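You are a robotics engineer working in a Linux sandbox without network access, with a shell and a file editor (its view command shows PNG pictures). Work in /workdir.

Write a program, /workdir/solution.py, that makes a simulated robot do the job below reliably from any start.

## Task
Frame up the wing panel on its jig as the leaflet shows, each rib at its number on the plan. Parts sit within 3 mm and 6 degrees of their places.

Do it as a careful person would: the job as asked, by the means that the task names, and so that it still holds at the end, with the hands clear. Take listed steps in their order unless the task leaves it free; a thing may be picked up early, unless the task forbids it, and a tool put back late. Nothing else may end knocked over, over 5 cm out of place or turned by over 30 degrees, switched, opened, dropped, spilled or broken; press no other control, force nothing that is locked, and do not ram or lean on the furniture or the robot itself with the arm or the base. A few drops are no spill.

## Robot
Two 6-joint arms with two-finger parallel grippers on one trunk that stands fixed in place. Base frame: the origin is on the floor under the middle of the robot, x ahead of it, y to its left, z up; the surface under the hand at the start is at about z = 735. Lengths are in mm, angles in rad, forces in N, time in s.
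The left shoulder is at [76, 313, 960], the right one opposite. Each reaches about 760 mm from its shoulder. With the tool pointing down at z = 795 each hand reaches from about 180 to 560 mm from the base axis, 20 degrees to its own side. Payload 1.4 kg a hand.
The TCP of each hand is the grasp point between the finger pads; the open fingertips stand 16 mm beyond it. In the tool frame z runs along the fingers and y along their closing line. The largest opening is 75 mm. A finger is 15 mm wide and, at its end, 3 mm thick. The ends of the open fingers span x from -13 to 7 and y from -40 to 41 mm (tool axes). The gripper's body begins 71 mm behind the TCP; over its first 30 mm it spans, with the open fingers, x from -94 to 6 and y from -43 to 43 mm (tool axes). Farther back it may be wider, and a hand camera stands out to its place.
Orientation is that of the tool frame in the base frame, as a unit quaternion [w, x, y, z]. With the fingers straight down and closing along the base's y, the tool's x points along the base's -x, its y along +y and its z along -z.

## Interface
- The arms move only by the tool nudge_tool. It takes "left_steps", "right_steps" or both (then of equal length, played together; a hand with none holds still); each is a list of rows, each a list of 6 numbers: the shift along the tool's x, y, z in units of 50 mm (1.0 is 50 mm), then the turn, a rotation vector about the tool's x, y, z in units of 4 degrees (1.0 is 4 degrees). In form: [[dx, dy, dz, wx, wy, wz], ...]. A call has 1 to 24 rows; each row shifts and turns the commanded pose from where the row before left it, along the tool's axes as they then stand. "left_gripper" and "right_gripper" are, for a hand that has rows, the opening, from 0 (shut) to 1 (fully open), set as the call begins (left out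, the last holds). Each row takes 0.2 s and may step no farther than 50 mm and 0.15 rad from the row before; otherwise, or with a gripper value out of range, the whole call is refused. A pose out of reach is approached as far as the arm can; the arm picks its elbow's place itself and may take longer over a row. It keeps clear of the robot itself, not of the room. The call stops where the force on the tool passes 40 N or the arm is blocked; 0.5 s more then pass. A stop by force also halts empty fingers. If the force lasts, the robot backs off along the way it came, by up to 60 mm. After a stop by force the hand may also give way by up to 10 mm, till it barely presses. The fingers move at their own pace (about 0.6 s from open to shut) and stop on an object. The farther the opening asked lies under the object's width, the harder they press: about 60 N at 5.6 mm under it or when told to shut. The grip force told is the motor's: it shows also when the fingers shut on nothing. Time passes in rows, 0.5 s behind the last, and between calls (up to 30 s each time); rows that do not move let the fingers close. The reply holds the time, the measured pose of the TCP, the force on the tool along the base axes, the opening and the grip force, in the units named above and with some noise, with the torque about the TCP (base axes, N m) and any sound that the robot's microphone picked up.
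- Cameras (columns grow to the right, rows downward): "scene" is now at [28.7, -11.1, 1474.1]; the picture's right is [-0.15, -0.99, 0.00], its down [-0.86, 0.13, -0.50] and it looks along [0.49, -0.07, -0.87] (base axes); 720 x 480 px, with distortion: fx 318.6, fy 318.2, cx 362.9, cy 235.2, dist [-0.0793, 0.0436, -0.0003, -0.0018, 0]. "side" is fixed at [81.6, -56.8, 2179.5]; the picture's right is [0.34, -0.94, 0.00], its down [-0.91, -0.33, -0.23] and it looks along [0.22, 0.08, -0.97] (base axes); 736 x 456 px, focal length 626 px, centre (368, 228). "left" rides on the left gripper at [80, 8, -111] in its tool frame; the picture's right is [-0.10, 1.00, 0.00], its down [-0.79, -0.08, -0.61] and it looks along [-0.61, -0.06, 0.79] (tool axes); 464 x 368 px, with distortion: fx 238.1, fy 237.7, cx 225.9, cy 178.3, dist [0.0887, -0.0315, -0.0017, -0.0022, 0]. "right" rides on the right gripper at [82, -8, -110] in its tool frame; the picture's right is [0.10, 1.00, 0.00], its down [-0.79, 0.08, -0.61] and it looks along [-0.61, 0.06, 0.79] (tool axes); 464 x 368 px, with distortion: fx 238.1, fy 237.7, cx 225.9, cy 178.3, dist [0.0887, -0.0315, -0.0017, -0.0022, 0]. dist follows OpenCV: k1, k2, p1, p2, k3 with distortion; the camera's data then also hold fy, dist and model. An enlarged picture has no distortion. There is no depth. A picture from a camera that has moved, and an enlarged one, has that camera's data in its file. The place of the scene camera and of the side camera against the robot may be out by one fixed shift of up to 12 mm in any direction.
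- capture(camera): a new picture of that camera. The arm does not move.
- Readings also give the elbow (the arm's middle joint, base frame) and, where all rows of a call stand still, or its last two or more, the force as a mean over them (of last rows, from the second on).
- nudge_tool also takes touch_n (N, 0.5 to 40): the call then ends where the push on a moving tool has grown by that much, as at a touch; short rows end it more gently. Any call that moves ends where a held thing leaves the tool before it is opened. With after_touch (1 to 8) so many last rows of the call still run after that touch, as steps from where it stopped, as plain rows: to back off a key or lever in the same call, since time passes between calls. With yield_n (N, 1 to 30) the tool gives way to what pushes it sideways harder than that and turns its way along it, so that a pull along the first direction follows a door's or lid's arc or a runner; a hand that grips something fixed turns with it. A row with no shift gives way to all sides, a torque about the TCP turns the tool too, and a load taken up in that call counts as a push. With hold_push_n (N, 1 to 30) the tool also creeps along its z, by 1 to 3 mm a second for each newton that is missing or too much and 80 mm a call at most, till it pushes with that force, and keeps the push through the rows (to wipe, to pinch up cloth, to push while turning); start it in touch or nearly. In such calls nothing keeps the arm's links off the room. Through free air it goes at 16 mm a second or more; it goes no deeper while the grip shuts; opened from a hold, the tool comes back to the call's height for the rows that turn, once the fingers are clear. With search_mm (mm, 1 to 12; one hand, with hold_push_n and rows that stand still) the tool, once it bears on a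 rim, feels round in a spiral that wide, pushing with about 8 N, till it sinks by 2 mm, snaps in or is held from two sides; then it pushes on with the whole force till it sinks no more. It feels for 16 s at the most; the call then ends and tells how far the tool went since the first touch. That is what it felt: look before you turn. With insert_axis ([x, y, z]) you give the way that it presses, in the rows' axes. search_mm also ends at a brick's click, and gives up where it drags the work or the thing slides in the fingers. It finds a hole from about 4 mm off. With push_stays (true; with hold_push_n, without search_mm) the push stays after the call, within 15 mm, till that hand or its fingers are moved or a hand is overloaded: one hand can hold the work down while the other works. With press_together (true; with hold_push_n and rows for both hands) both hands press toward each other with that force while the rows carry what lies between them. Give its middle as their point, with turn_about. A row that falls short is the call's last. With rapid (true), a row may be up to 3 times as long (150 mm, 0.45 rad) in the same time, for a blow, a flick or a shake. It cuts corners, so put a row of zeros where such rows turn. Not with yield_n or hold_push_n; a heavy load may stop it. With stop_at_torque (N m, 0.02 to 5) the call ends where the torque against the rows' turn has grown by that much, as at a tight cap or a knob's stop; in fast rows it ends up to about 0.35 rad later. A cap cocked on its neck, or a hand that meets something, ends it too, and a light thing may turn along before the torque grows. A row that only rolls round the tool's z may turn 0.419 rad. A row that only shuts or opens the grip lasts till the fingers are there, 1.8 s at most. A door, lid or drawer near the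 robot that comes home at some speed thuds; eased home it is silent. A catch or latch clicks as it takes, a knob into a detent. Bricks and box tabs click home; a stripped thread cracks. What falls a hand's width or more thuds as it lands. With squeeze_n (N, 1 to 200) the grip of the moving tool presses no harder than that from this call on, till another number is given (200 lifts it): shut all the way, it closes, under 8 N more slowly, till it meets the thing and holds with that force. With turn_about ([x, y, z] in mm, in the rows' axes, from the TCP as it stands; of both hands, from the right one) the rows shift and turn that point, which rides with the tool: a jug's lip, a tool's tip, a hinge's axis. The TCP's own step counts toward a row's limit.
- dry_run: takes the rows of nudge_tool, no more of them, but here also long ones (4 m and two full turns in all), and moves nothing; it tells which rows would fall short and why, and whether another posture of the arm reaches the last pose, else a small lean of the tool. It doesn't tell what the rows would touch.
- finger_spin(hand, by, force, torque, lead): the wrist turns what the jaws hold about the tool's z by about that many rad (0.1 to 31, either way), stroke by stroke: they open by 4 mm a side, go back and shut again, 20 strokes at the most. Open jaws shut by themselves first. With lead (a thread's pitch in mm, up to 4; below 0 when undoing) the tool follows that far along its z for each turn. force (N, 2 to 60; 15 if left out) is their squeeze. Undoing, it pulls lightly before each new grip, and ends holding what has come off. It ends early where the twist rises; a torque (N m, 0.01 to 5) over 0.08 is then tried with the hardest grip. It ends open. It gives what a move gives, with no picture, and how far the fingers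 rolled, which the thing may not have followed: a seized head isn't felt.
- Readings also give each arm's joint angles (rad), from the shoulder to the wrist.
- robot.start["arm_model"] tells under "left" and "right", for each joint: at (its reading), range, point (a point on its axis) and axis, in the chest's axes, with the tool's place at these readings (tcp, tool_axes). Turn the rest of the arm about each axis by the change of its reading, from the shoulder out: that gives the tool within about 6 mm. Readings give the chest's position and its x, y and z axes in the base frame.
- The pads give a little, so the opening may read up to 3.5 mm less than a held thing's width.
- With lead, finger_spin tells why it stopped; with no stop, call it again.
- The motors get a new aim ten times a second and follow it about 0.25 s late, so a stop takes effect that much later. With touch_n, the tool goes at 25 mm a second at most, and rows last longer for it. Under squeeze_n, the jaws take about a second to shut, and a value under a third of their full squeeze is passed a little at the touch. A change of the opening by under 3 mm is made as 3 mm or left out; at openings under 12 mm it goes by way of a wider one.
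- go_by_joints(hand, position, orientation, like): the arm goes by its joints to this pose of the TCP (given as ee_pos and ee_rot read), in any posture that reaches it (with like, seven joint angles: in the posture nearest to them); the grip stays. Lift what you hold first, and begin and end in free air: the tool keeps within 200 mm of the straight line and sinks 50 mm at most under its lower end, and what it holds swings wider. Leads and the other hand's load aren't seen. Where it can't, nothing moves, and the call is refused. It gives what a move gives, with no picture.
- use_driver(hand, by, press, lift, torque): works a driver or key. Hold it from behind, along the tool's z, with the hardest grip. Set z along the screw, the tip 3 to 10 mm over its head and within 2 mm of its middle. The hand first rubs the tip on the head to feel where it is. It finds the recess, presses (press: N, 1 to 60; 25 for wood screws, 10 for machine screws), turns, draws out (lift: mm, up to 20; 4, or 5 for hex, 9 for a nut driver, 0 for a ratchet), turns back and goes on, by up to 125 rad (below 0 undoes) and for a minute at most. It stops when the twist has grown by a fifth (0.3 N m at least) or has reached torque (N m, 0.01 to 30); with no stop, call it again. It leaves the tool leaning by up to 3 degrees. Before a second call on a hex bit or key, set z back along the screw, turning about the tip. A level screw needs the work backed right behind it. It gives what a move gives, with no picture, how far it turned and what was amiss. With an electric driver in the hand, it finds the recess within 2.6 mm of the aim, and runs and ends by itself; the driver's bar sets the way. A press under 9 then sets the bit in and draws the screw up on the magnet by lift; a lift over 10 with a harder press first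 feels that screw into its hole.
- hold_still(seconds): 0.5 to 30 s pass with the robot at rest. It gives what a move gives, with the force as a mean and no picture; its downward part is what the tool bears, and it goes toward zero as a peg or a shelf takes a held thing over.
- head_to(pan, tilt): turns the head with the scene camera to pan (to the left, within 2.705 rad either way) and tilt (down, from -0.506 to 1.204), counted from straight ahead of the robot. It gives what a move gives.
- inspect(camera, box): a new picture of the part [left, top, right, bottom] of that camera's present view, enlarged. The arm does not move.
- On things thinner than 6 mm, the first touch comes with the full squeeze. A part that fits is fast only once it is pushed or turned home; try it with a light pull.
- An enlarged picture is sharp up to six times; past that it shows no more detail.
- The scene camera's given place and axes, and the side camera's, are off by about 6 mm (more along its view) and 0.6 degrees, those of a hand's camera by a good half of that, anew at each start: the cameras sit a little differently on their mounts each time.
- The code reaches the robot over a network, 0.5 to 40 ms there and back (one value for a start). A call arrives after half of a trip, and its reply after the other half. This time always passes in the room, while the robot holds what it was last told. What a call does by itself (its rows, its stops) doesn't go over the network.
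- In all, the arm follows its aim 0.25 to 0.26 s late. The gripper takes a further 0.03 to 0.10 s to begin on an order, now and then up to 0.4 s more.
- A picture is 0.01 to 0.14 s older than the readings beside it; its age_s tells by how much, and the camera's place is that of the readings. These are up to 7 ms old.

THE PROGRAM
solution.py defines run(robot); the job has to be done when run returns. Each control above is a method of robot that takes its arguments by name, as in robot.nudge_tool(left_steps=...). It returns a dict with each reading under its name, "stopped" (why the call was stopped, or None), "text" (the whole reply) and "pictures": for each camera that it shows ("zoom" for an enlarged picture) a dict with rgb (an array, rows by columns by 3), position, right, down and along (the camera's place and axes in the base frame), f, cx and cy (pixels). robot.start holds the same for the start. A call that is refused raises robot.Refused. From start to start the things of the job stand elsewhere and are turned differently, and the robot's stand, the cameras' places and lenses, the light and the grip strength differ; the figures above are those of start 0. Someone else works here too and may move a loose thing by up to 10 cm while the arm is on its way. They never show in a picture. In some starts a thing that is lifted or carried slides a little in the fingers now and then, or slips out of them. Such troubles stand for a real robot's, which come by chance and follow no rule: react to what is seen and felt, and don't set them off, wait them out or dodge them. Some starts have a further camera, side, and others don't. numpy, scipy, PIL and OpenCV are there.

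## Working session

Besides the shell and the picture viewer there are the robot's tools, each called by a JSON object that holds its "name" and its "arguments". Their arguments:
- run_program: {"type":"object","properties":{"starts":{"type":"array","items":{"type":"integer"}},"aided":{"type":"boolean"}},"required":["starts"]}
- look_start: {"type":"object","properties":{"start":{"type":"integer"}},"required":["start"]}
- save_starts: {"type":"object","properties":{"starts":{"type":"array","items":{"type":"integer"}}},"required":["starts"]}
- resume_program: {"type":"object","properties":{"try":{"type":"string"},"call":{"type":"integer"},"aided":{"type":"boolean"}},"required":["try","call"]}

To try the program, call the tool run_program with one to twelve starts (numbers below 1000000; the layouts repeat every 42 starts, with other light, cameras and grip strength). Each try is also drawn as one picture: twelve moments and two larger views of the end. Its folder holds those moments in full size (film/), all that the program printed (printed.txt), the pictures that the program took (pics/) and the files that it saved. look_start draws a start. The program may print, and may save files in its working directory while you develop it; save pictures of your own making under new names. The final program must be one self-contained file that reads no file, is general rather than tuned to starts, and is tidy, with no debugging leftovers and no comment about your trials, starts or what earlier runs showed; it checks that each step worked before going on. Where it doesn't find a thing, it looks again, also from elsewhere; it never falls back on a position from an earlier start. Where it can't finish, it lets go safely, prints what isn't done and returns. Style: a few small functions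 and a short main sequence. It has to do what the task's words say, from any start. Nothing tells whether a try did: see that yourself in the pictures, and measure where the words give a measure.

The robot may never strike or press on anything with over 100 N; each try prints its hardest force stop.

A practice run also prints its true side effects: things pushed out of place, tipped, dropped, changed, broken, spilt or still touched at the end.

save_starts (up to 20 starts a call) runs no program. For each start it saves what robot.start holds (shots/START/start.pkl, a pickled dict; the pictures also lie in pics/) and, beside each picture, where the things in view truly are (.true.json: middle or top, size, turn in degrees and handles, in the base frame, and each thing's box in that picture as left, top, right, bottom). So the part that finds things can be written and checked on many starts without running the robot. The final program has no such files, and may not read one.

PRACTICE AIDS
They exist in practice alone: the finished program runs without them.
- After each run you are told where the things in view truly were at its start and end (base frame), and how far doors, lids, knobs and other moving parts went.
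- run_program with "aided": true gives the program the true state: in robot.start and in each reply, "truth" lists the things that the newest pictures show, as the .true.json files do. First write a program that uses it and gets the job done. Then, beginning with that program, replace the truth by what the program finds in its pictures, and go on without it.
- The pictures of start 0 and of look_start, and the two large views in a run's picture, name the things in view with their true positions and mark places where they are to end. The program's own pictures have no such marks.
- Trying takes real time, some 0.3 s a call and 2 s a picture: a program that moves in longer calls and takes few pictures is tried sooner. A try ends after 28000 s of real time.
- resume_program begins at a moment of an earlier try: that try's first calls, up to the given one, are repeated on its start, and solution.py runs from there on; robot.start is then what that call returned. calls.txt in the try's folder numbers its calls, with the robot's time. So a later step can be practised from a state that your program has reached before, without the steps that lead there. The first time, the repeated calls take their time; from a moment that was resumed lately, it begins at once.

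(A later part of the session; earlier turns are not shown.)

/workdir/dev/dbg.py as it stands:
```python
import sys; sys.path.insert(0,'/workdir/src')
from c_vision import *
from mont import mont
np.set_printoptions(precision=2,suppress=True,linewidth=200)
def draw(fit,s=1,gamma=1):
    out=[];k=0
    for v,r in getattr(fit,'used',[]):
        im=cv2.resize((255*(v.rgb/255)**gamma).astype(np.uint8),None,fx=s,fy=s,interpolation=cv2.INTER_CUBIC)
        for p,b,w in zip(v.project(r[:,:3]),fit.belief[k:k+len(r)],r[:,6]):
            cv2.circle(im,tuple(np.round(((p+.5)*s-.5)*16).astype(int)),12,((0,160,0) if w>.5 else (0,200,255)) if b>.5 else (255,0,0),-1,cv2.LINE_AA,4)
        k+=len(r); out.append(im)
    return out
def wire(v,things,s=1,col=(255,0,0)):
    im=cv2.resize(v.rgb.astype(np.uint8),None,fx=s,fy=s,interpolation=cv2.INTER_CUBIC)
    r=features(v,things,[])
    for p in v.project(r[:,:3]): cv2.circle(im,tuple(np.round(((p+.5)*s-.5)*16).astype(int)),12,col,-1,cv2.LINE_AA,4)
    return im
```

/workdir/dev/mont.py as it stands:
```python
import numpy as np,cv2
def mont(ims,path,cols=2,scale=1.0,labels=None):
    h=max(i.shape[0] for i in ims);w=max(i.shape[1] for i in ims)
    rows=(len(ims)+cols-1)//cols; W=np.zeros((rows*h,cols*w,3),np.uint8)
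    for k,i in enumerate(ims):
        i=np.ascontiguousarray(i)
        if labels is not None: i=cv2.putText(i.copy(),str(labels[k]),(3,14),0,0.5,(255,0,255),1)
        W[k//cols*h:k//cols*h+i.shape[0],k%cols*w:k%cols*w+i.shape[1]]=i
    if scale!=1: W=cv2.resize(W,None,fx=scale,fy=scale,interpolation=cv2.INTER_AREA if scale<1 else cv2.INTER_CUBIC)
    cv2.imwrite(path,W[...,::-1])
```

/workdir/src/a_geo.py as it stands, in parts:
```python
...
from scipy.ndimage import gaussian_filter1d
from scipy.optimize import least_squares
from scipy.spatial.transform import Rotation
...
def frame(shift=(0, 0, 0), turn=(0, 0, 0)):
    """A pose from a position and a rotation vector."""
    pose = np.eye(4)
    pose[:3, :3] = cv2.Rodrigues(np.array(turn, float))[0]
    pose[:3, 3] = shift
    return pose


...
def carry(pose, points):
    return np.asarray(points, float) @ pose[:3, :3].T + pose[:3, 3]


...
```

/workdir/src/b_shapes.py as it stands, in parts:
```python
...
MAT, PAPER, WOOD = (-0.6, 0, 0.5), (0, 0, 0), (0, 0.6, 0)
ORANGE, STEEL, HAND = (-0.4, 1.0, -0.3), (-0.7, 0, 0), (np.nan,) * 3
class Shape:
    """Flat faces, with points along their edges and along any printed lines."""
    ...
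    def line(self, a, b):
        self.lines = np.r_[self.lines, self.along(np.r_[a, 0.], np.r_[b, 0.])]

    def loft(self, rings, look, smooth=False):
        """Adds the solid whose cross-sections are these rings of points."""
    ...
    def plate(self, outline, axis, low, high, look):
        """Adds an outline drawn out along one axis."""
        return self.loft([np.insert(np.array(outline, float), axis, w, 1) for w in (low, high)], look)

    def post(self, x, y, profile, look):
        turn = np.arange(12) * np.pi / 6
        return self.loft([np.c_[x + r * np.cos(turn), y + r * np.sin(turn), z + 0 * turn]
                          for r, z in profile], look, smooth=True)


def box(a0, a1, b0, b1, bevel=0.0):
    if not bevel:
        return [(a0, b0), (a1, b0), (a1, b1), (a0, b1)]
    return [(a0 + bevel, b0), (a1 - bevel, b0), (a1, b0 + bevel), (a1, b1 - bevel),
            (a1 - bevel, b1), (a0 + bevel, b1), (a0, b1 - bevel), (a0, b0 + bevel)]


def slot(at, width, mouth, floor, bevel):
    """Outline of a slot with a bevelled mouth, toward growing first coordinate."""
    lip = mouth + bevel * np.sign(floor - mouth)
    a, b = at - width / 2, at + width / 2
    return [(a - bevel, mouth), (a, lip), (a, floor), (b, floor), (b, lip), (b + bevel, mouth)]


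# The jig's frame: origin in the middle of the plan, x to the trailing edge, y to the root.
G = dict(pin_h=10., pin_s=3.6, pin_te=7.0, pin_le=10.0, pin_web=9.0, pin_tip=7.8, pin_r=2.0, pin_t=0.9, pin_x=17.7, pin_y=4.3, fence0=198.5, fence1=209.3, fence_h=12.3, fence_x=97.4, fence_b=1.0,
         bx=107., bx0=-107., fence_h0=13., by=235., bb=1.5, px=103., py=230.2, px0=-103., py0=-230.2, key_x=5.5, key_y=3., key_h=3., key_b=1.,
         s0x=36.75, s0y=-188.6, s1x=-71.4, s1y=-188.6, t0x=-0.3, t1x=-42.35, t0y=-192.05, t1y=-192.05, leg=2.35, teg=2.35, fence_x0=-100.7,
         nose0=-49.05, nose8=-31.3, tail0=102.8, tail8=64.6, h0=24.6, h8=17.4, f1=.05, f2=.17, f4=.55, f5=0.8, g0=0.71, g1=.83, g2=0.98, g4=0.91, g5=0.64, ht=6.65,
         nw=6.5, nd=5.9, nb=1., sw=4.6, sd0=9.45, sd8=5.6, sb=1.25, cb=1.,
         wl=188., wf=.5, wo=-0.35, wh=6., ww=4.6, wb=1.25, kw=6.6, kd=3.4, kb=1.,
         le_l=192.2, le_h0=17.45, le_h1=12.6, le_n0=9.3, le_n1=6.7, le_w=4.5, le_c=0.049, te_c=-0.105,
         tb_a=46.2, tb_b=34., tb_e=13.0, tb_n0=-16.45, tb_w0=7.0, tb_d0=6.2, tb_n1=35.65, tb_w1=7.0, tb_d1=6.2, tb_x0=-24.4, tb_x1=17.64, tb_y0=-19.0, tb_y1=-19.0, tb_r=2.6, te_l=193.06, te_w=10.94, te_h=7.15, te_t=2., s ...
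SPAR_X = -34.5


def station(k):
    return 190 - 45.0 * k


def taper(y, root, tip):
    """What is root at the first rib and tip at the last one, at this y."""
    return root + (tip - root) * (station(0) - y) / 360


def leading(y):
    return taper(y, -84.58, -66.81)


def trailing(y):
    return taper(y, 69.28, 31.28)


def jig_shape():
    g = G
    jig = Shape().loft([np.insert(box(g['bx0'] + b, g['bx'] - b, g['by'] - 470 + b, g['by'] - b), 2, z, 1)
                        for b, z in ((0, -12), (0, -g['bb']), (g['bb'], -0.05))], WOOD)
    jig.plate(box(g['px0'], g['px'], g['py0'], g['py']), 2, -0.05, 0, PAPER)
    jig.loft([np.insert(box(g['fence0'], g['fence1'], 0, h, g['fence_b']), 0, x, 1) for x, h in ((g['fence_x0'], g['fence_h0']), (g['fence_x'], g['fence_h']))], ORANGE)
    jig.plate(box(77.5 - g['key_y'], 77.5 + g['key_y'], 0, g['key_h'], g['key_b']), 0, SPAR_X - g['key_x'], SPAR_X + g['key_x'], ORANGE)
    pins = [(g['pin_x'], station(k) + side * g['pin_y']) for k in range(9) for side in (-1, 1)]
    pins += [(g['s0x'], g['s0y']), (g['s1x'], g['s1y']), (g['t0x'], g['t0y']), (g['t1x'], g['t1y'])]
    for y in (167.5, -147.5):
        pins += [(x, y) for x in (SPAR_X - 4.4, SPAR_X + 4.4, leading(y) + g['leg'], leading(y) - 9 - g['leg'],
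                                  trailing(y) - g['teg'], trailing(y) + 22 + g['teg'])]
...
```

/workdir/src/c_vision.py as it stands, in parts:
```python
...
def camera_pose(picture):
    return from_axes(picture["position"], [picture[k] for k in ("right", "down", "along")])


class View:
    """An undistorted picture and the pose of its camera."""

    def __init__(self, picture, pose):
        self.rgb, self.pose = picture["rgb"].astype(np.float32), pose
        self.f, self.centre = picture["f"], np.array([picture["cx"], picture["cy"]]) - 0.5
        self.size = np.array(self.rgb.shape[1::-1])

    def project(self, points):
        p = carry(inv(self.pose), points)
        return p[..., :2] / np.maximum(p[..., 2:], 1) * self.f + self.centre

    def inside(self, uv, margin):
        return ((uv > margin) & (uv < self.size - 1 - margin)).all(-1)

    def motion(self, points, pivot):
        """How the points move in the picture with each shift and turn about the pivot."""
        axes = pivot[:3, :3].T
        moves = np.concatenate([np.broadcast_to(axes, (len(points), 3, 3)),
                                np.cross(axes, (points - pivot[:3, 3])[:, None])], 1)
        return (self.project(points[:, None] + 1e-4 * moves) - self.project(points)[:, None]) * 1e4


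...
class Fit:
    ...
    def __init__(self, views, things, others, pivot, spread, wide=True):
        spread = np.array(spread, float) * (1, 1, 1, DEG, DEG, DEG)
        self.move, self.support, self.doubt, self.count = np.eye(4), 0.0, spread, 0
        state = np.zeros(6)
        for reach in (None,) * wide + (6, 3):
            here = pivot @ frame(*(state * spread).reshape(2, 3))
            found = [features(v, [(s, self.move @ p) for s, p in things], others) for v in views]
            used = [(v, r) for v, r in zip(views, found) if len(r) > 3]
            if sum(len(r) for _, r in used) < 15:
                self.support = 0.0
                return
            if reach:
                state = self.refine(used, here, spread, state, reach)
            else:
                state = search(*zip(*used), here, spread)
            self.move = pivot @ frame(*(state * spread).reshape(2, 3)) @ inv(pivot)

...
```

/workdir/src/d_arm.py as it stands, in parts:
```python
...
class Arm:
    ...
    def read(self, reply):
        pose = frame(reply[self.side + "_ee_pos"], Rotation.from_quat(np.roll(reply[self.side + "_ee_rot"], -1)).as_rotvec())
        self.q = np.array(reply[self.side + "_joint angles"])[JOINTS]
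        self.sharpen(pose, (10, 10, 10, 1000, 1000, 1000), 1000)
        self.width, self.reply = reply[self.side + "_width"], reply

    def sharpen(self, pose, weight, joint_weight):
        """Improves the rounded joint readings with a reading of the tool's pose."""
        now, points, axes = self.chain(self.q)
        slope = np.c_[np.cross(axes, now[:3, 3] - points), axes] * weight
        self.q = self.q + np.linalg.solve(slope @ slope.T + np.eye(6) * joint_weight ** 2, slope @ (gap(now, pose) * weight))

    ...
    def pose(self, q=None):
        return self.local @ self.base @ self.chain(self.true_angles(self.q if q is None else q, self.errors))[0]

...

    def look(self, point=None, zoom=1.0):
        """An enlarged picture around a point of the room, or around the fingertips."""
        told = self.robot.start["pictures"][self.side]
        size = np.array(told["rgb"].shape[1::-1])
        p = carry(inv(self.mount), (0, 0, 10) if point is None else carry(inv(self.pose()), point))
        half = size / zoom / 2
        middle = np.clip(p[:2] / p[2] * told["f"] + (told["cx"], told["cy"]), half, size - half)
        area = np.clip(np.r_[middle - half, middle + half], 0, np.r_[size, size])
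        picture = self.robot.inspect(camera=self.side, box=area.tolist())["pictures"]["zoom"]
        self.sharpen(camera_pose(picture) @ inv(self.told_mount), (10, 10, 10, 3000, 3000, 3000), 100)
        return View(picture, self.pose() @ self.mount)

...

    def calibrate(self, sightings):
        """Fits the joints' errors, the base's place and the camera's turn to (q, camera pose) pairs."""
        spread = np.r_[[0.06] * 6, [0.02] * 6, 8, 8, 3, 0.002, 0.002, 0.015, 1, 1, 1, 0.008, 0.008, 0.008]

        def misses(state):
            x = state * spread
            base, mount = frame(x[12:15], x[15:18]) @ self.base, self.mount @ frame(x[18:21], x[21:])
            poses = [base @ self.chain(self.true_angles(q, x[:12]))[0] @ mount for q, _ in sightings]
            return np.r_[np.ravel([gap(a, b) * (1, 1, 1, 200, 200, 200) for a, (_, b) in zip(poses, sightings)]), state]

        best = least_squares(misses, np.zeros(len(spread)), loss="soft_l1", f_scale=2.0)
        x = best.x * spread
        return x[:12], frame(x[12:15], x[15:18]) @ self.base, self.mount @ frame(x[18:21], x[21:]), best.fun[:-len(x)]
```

View /workdir/pics/m.png

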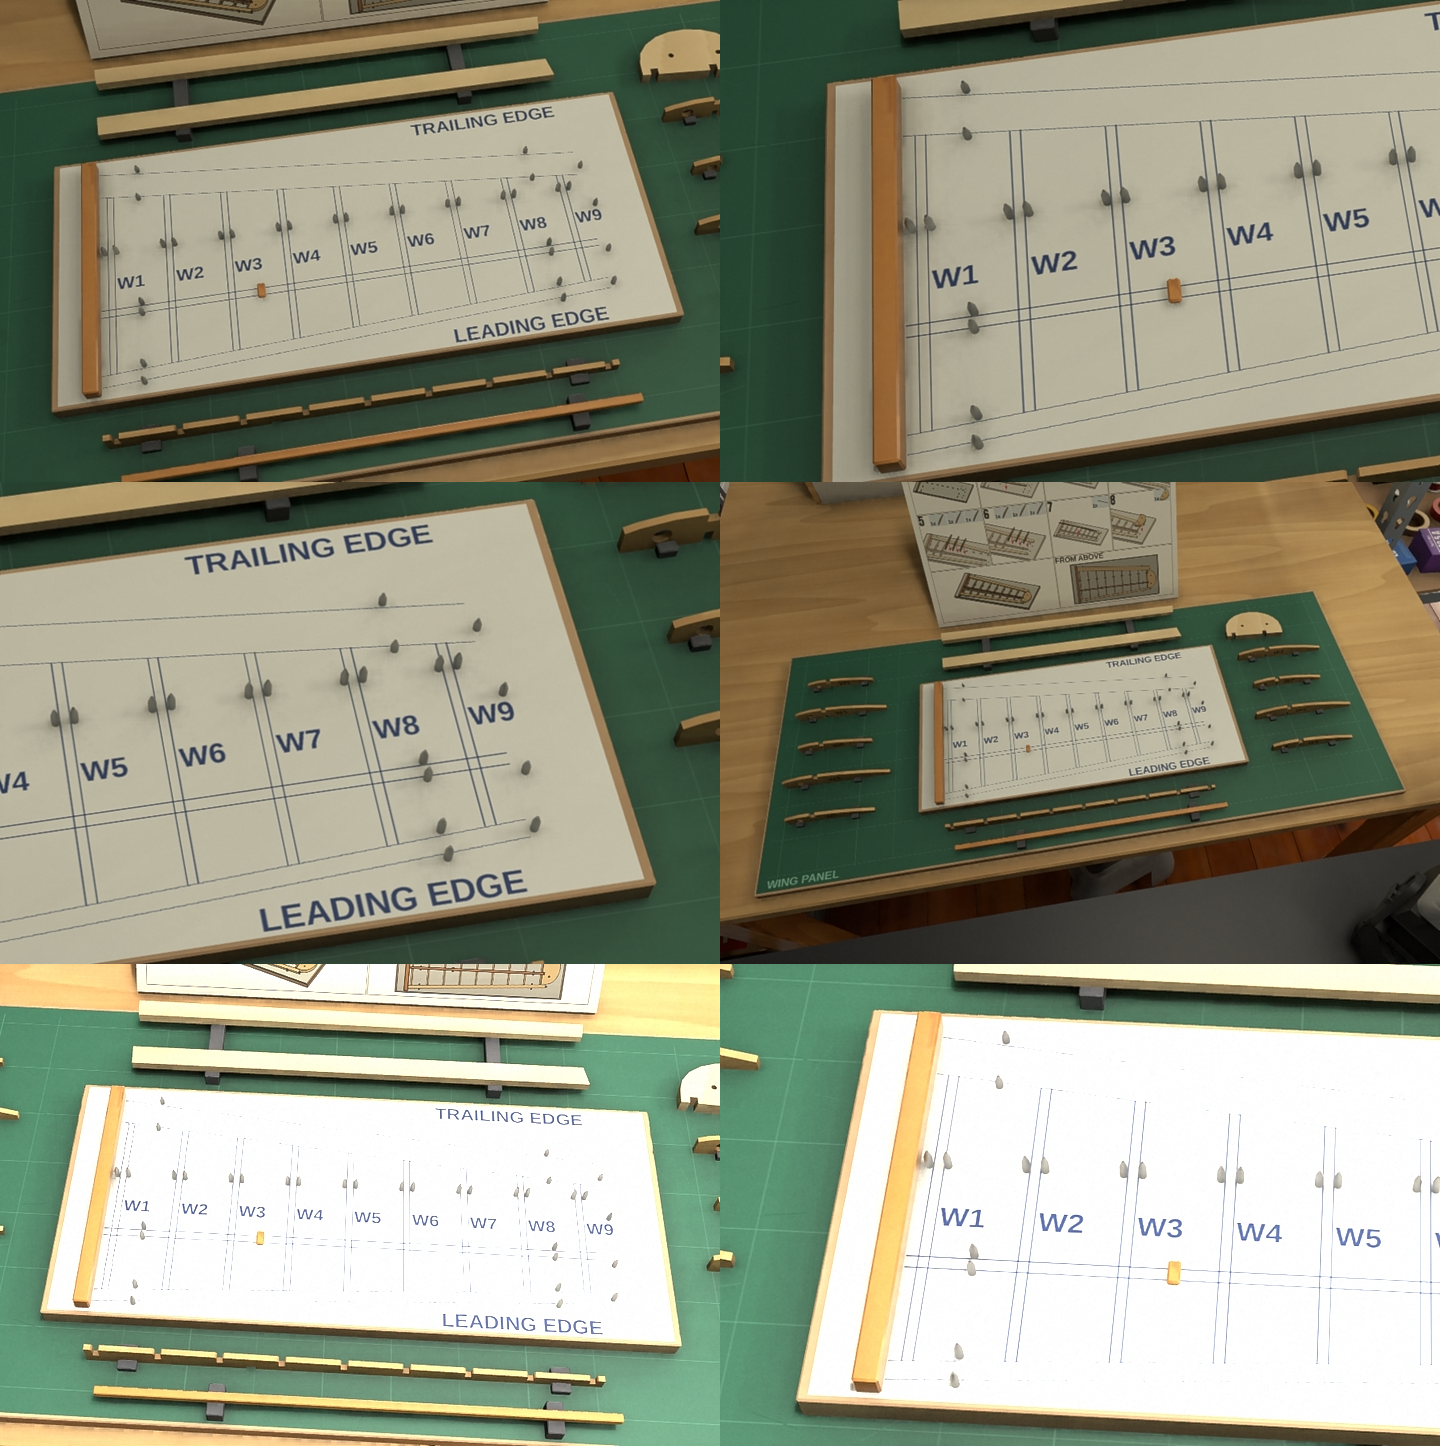

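```bash
cd /workdir/dev; python3 - <<'E'
from dbg import *
import pickle
o=pickle.load(open('../runs/013_start5/out.pkl','rb'))
ims=[(255*(o[i][2].rgb/255)**.7).astype(np.uint8) for i in (21,22,23,43,44,38,47,48,17)if i<len(o)]
print([x[0] for x in o])
mont(ims,'../pics/m.png',3)
E
```

```text
['cal', 'cal', 'cal', 'cal', 'cal', 'cal', 'cal', 'finger', 'finger', 'finger', 'fence', 'fence', 'fence', 'ends', 'ends', 'ends', 'ends', 'web', 'web', 'web', 'web', 'rib', 'rib', 'rib', 'cal', 'cal', 'cal', 'cal', 'cal', 'cal', 'cal', 'finger', 'finger', 'finger', 'ends', 'ends', 'ends', 'ends', 'tip', 'tip', 'tip', 'web', 'web', 'rib', 'rib', 'seen', 'seen', 'seen', 'seen']
```

View /workdir/pics/m.png

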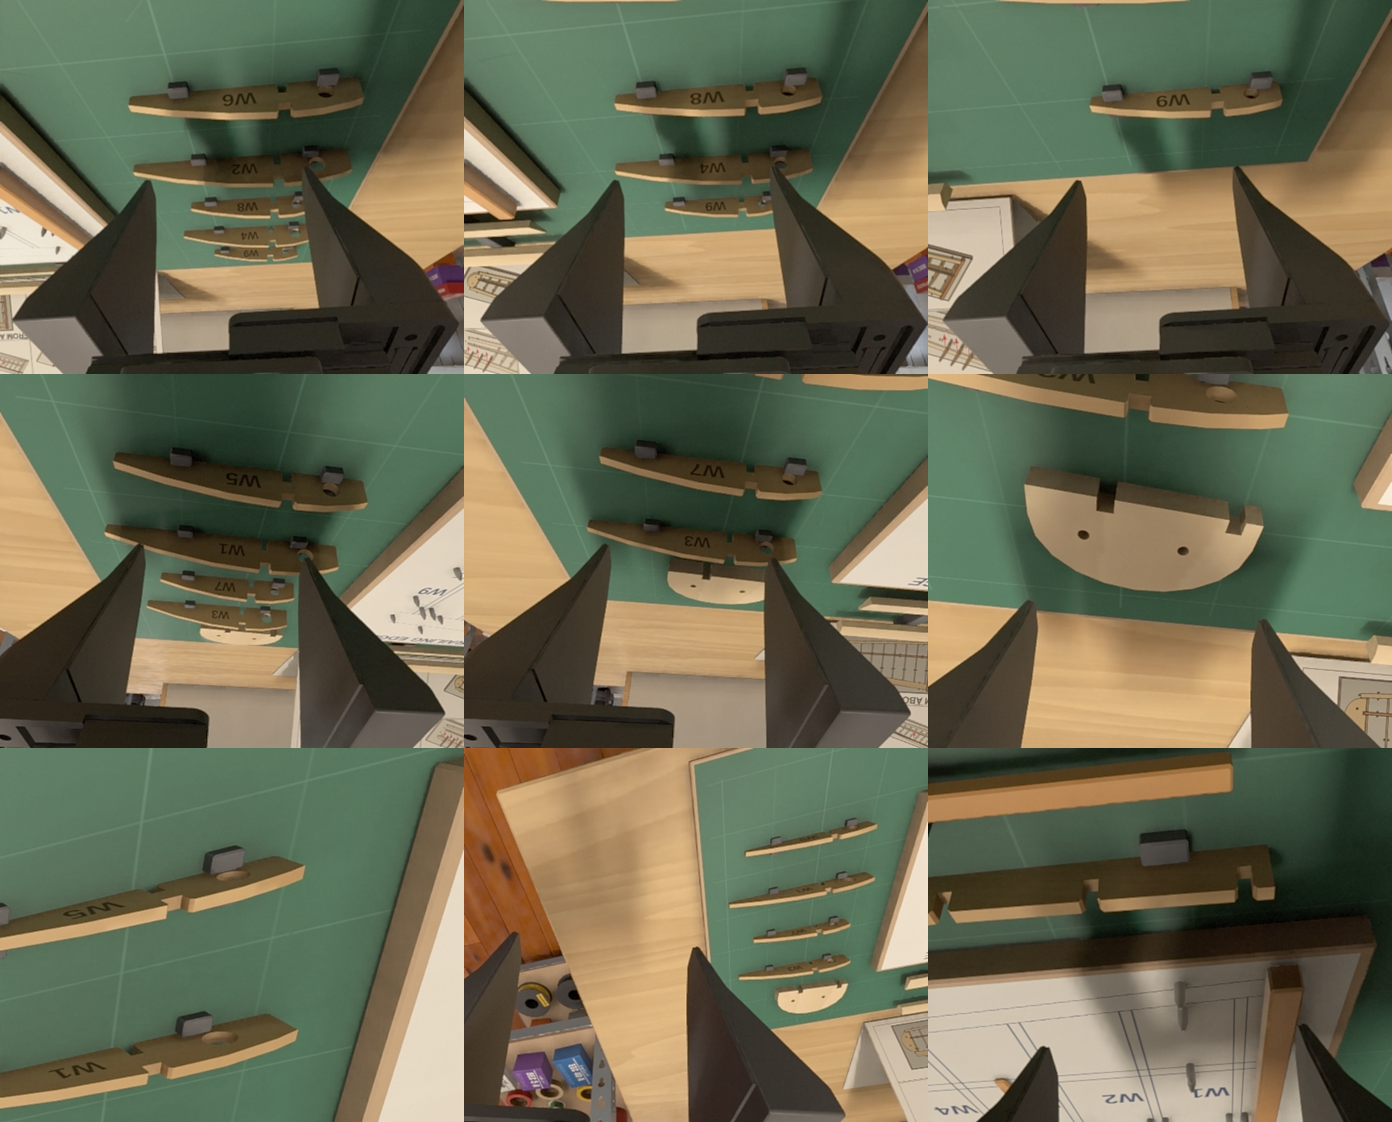

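```bash
cd /workdir/src; cp b_shapes.py ../dev/b_shapes_G.py; python3 - <<'E'
s=open('b_shapes.py').read()
head=s[:s.index("# The jig's frame")]
tail='''# The jig's frame: origin in the middle of the plan, x to the trailing edge, y to the root.
SPAR_X, MAT_Z = -34.5, -12.0


def station(k):
    return 190 - 45.0 * k


def taper(y, root, tip):
    """What is root at the first rib and tip at the last one, at this y."""
    return root + (tip - root) * (station(0) - y) / 360


def leading(y):
    return taper(y, -84.58, -66.81)


def trailing(y):
    return taper(y, 69.28, 31.28)


def web_height(y):
    return taper(y, 18.7, 11.4)


def rib_height(k):
    return taper(station(k), 24.6, 17.4)


def jig_shape():
    jig = Shape().loft([np.insert(box(b - 107.7, 107.7 - b, b - 235, 235 - b), 2, z, 1)
                        for b, z in ((0, MAT_Z), (0, -1.2), (1.2, -0.05))], WOOD)
    jig.plate(box(-103.5, 100.4, -230.1, 230.1), 2, -0.05, 0, PAPER)
    jig.plate(box(198.5, 209.6, 0, 12.35, 1), 0, -100.7, 97.8, ORANGE)
    jig.plate(box(74.5, 80.5, 0, 3, 1), 0, SPAR_X - 5.5, SPAR_X + 5.5, ORANGE)
    pins = [(17.7, station(k) + side, 10) for k in range(9) for side in (-4.3, 4.3)]
    pins += [(36.75, -188.6, 7), (-71.4, -188.6, 10), (-0.3, -192.05, 7.8), (-42.35, -192.05, 7.8)]
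    for y in (167.5, -147.5):
        for middle, half, height in ((SPAR_X, 4.4, 9), (leading(y) - 4.5, 6.85, 10), (trailing(y) + 11, 13.35, 7)):
            pins += [(middle - half, y, height), (middle + half, y, height)]
    for x, y, height in pins:
        jig.post(x, y, ((2, 0), (2, height - 3.6), (0.9, height)), STEEL)
    for y in map(station, range(9)):
        for side in (-2.49, 2.49):
            jig.line((leading(y), y + side), (trailing(y), y + side))
    for x in (lambda y: SPAR_X - 2.92, lambda y: SPAR_X + 2.92, leading, lambda y: leading(y) - 9.06,
              trailing, lambda y: trailing(y) + 21.97):
        jig.line((x(190), 190), (x(-175), -175))
    return jig


def rib_shape(k):
    """Origin at the foot of its slot, x to the tail."""
    nose, chord, depth = taper(station(k), np.array([-49.05, 151.86, 9.45]), np.array([-31.3, 96.09, 5.6]))
    tail, height = nose + chord, rib_height(k)
    top = [(nose + x * chord, z * height) for x, z in ((0, 0.71), (0.05, 0.83), (0.17, 0.98), (0.55, 0.91), (0.8, 0.64))]
    top[3:3] = slot(0, 6.5, height, height - 5.9, 1)
    foot = [(nose, 1), (nose + 1, 0)] + slot(0, 4.6, 0, depth, 1.25) + [(tail - 1, 0), (tail, 1)]
    return Shape().plate(top + [(tail, 6.65)] + foot[::-1], 1, -2, 2, WOOD)


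def web_shape():
    """Origin at the middle of its foot, x to the tip."""
    top = [(-188, web_height(198))]
    for y in map(station, range(9)):
        top += slot(10 - y, 4.6, web_height(y), web_height(y) / 2 - 0.35, 1.25)
    foot = [(-188, 0)] + slot(-67.5, 6.6, 0, 3.4, 1) + [(188, 0)]
    return Shape().plate(top + [(188, web_height(-178))] + foot[::-1], 1, -2, 2, WOOD)


def strip_shape(half_length, half_width, sweep, *heights):
    """A wedge along x with ends cut askew, from the heights of its two sides at the root and at the tip."""
    return Shape().loft([[(x + y * sweep, y, z) for y, z in np.c_[np.array([-1, 1, 1, -1]) * half_width, (0, 0, rear, front)]]
                         for x, (front, rear) in zip((-half_length, half_length), heights)], WOOD)


def tip_shape():
    """Origin at the middle of the foot of its flat side, x along that side to the trailing edge, y to the root."""
    turn = np.linspace(0, np.pi, 11)
    outline = [(46.2, 0), *zip(46.2 * np.cos(turn), -13 - 34 * np.sin(turn)), (-46.2, 0)]
    outline += slot(-16.45, 7, 0, -6.2, 0)[1:-1] + slot(35.65, 7, 0, -6.2, 0)[1:-1]
    tip = Shape().plate(outline, 2, 0, 12, WOOD)
    for x in (-24.4, 17.6):
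        tip.post(x, -19, ((2.6, 12), (2.6, 12.05)), (-1.2, 0.6, 0))
    return tip


def fingertip_shape(width):
    """The very ends of the fingers, in the tool's frame."""
    tips = Shape()
    for side in (-1, 1):
        tips.loft([np.insert(box(back, 6.6, side * (width / 2 + 0.1), side * (width / 2 + thick)), 2, z, 1)
                   for back, thick, z in ((-3.75, 3.0, 16), (-18.2, 5.8, 0))], (-2, 0, 0))
    tips.edges = tips.edges[tips.edges[:, 2] > 1]
    return tips


def hand_shape(width):
    """Generous outlines of the fingers and the gripper's body, in the tool's frame."""
    hand = Shape().plate(box(-96, 10, -46, 46), 2, -190, -62, HAND)
    for side in (-1, 1):
        hand.loft([np.insert(box(back, 8.5, side * (width / 2 - 0.5), side * (width / 2 + thick)), 2, z, 1)
                   for back, thick, z in ((-7, 5, 18), (-32, 12, -12), (-96, 34, -62))], HAND)
    return hand


'''
open('b_shapes.py','w').write(head+tail)
E
python3 - <<'E'
import re
p='/workdir/src/c_vision.py'
s=open(p).read()
s=s.replace('''    def inside(self, uv, margin):''','''    def on_plane(self, uv, height):
        """The points at this height that are seen at these pixels."""
        rays = np.insert((uv - self.centre) / self.f, 2, 1, -1) @ self.pose[:3, :3].T
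        return self.pose[:3, 3] + rays * (height - self.pose[2, 3]) / rays[..., 2:]

    def around(self, points, margin):
        """The part of this view around these points."""
        uv, part = self.project(points), copy.copy(self)
        low = np.clip(uv.min(0) - margin, 0, self.size - 16).astype(int)
        high = np.clip(uv.max(0) + margin, low + 16, self.size).astype(int)
        part.rgb, part.centre, part.size = self.rgb[low[1]:high[1], low[0]:high[0]], self.centre - low, high - low
        return part

    def inside(self, uv, margin):''')
s=s.replace('''class View:''','''def enlarged(robot, camera, points):
    """A new picture that takes in these points, which are given in the camera's frame."""
    told = robot.start["pictures"][camera]
    size = np.array(told["rgb"].shape[1::-1])
    uv = np.clip(points[:, :2] / np.maximum(points[:, 2:], 1) * told["f"] + (told["cx"], told["cy"]), 0, size)
    half = size / 2 * np.clip((np.ptp(uv, axis=0) / size).max(), 0.2, 1)
    middle = np.clip((uv.min(0) + uv.max(0)) / 2, half, size - half)
    area = np.clip(np.r_[middle - half, middle + half], 0, np.r_[size, size])
    return robot.inspect(camera=camera, box=area.tolist())["pictures"]["zoom"]


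def padded(points, margin):
    """The points, each moved by the margin along every axis, either way."""
    return (np.reshape(points, (-1, 1, 3)) + margin * np.r_[np.eye(3), -np.eye(3)]).reshape(-1, 3)


class View:''')
s=s.replace('''        state = np.zeros(6)
        for reach in''','''        state, corners = np.zeros(6), np.concatenate([carry(pose, shape.corners) for shape, pose in things])
        views = [v.around(padded(corners, 3 * spread[:3].max()), 30) for v in views]
        for reach in''')
open(p,'w').write(s)
p='/workdir/src/a_geo.py'
s=open(p).read()
s='import copy\nimport itertools\n\n'+s.replace('import least_squares','import least_squares, linear_sum_assignment')
open(p,'w').write(s)
p='/workdir/src/d_arm.py'
s=open(p).read()
a=s.index('    def look(self'); b=s.index('    def calibrate')
s=s[:a]+'''    def look(self, points):
        """A view of these points from the hand's camera."""
        picture = enlarged(self.robot, self.side, carry(inv(self.pose() @ self.mount), points))
        self.sharpen(camera_pose(picture) @ inv(self.told_mount), (10, 10, 10, 3000, 3000, 3000), 100)
        return View(picture, self.pose() @ self.mount)

    def body(self):
        return hand_shape(self.width), self.pose()

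'''+s[b:]
open(p,'w').write(s)
E
```

```text
(no output)
```

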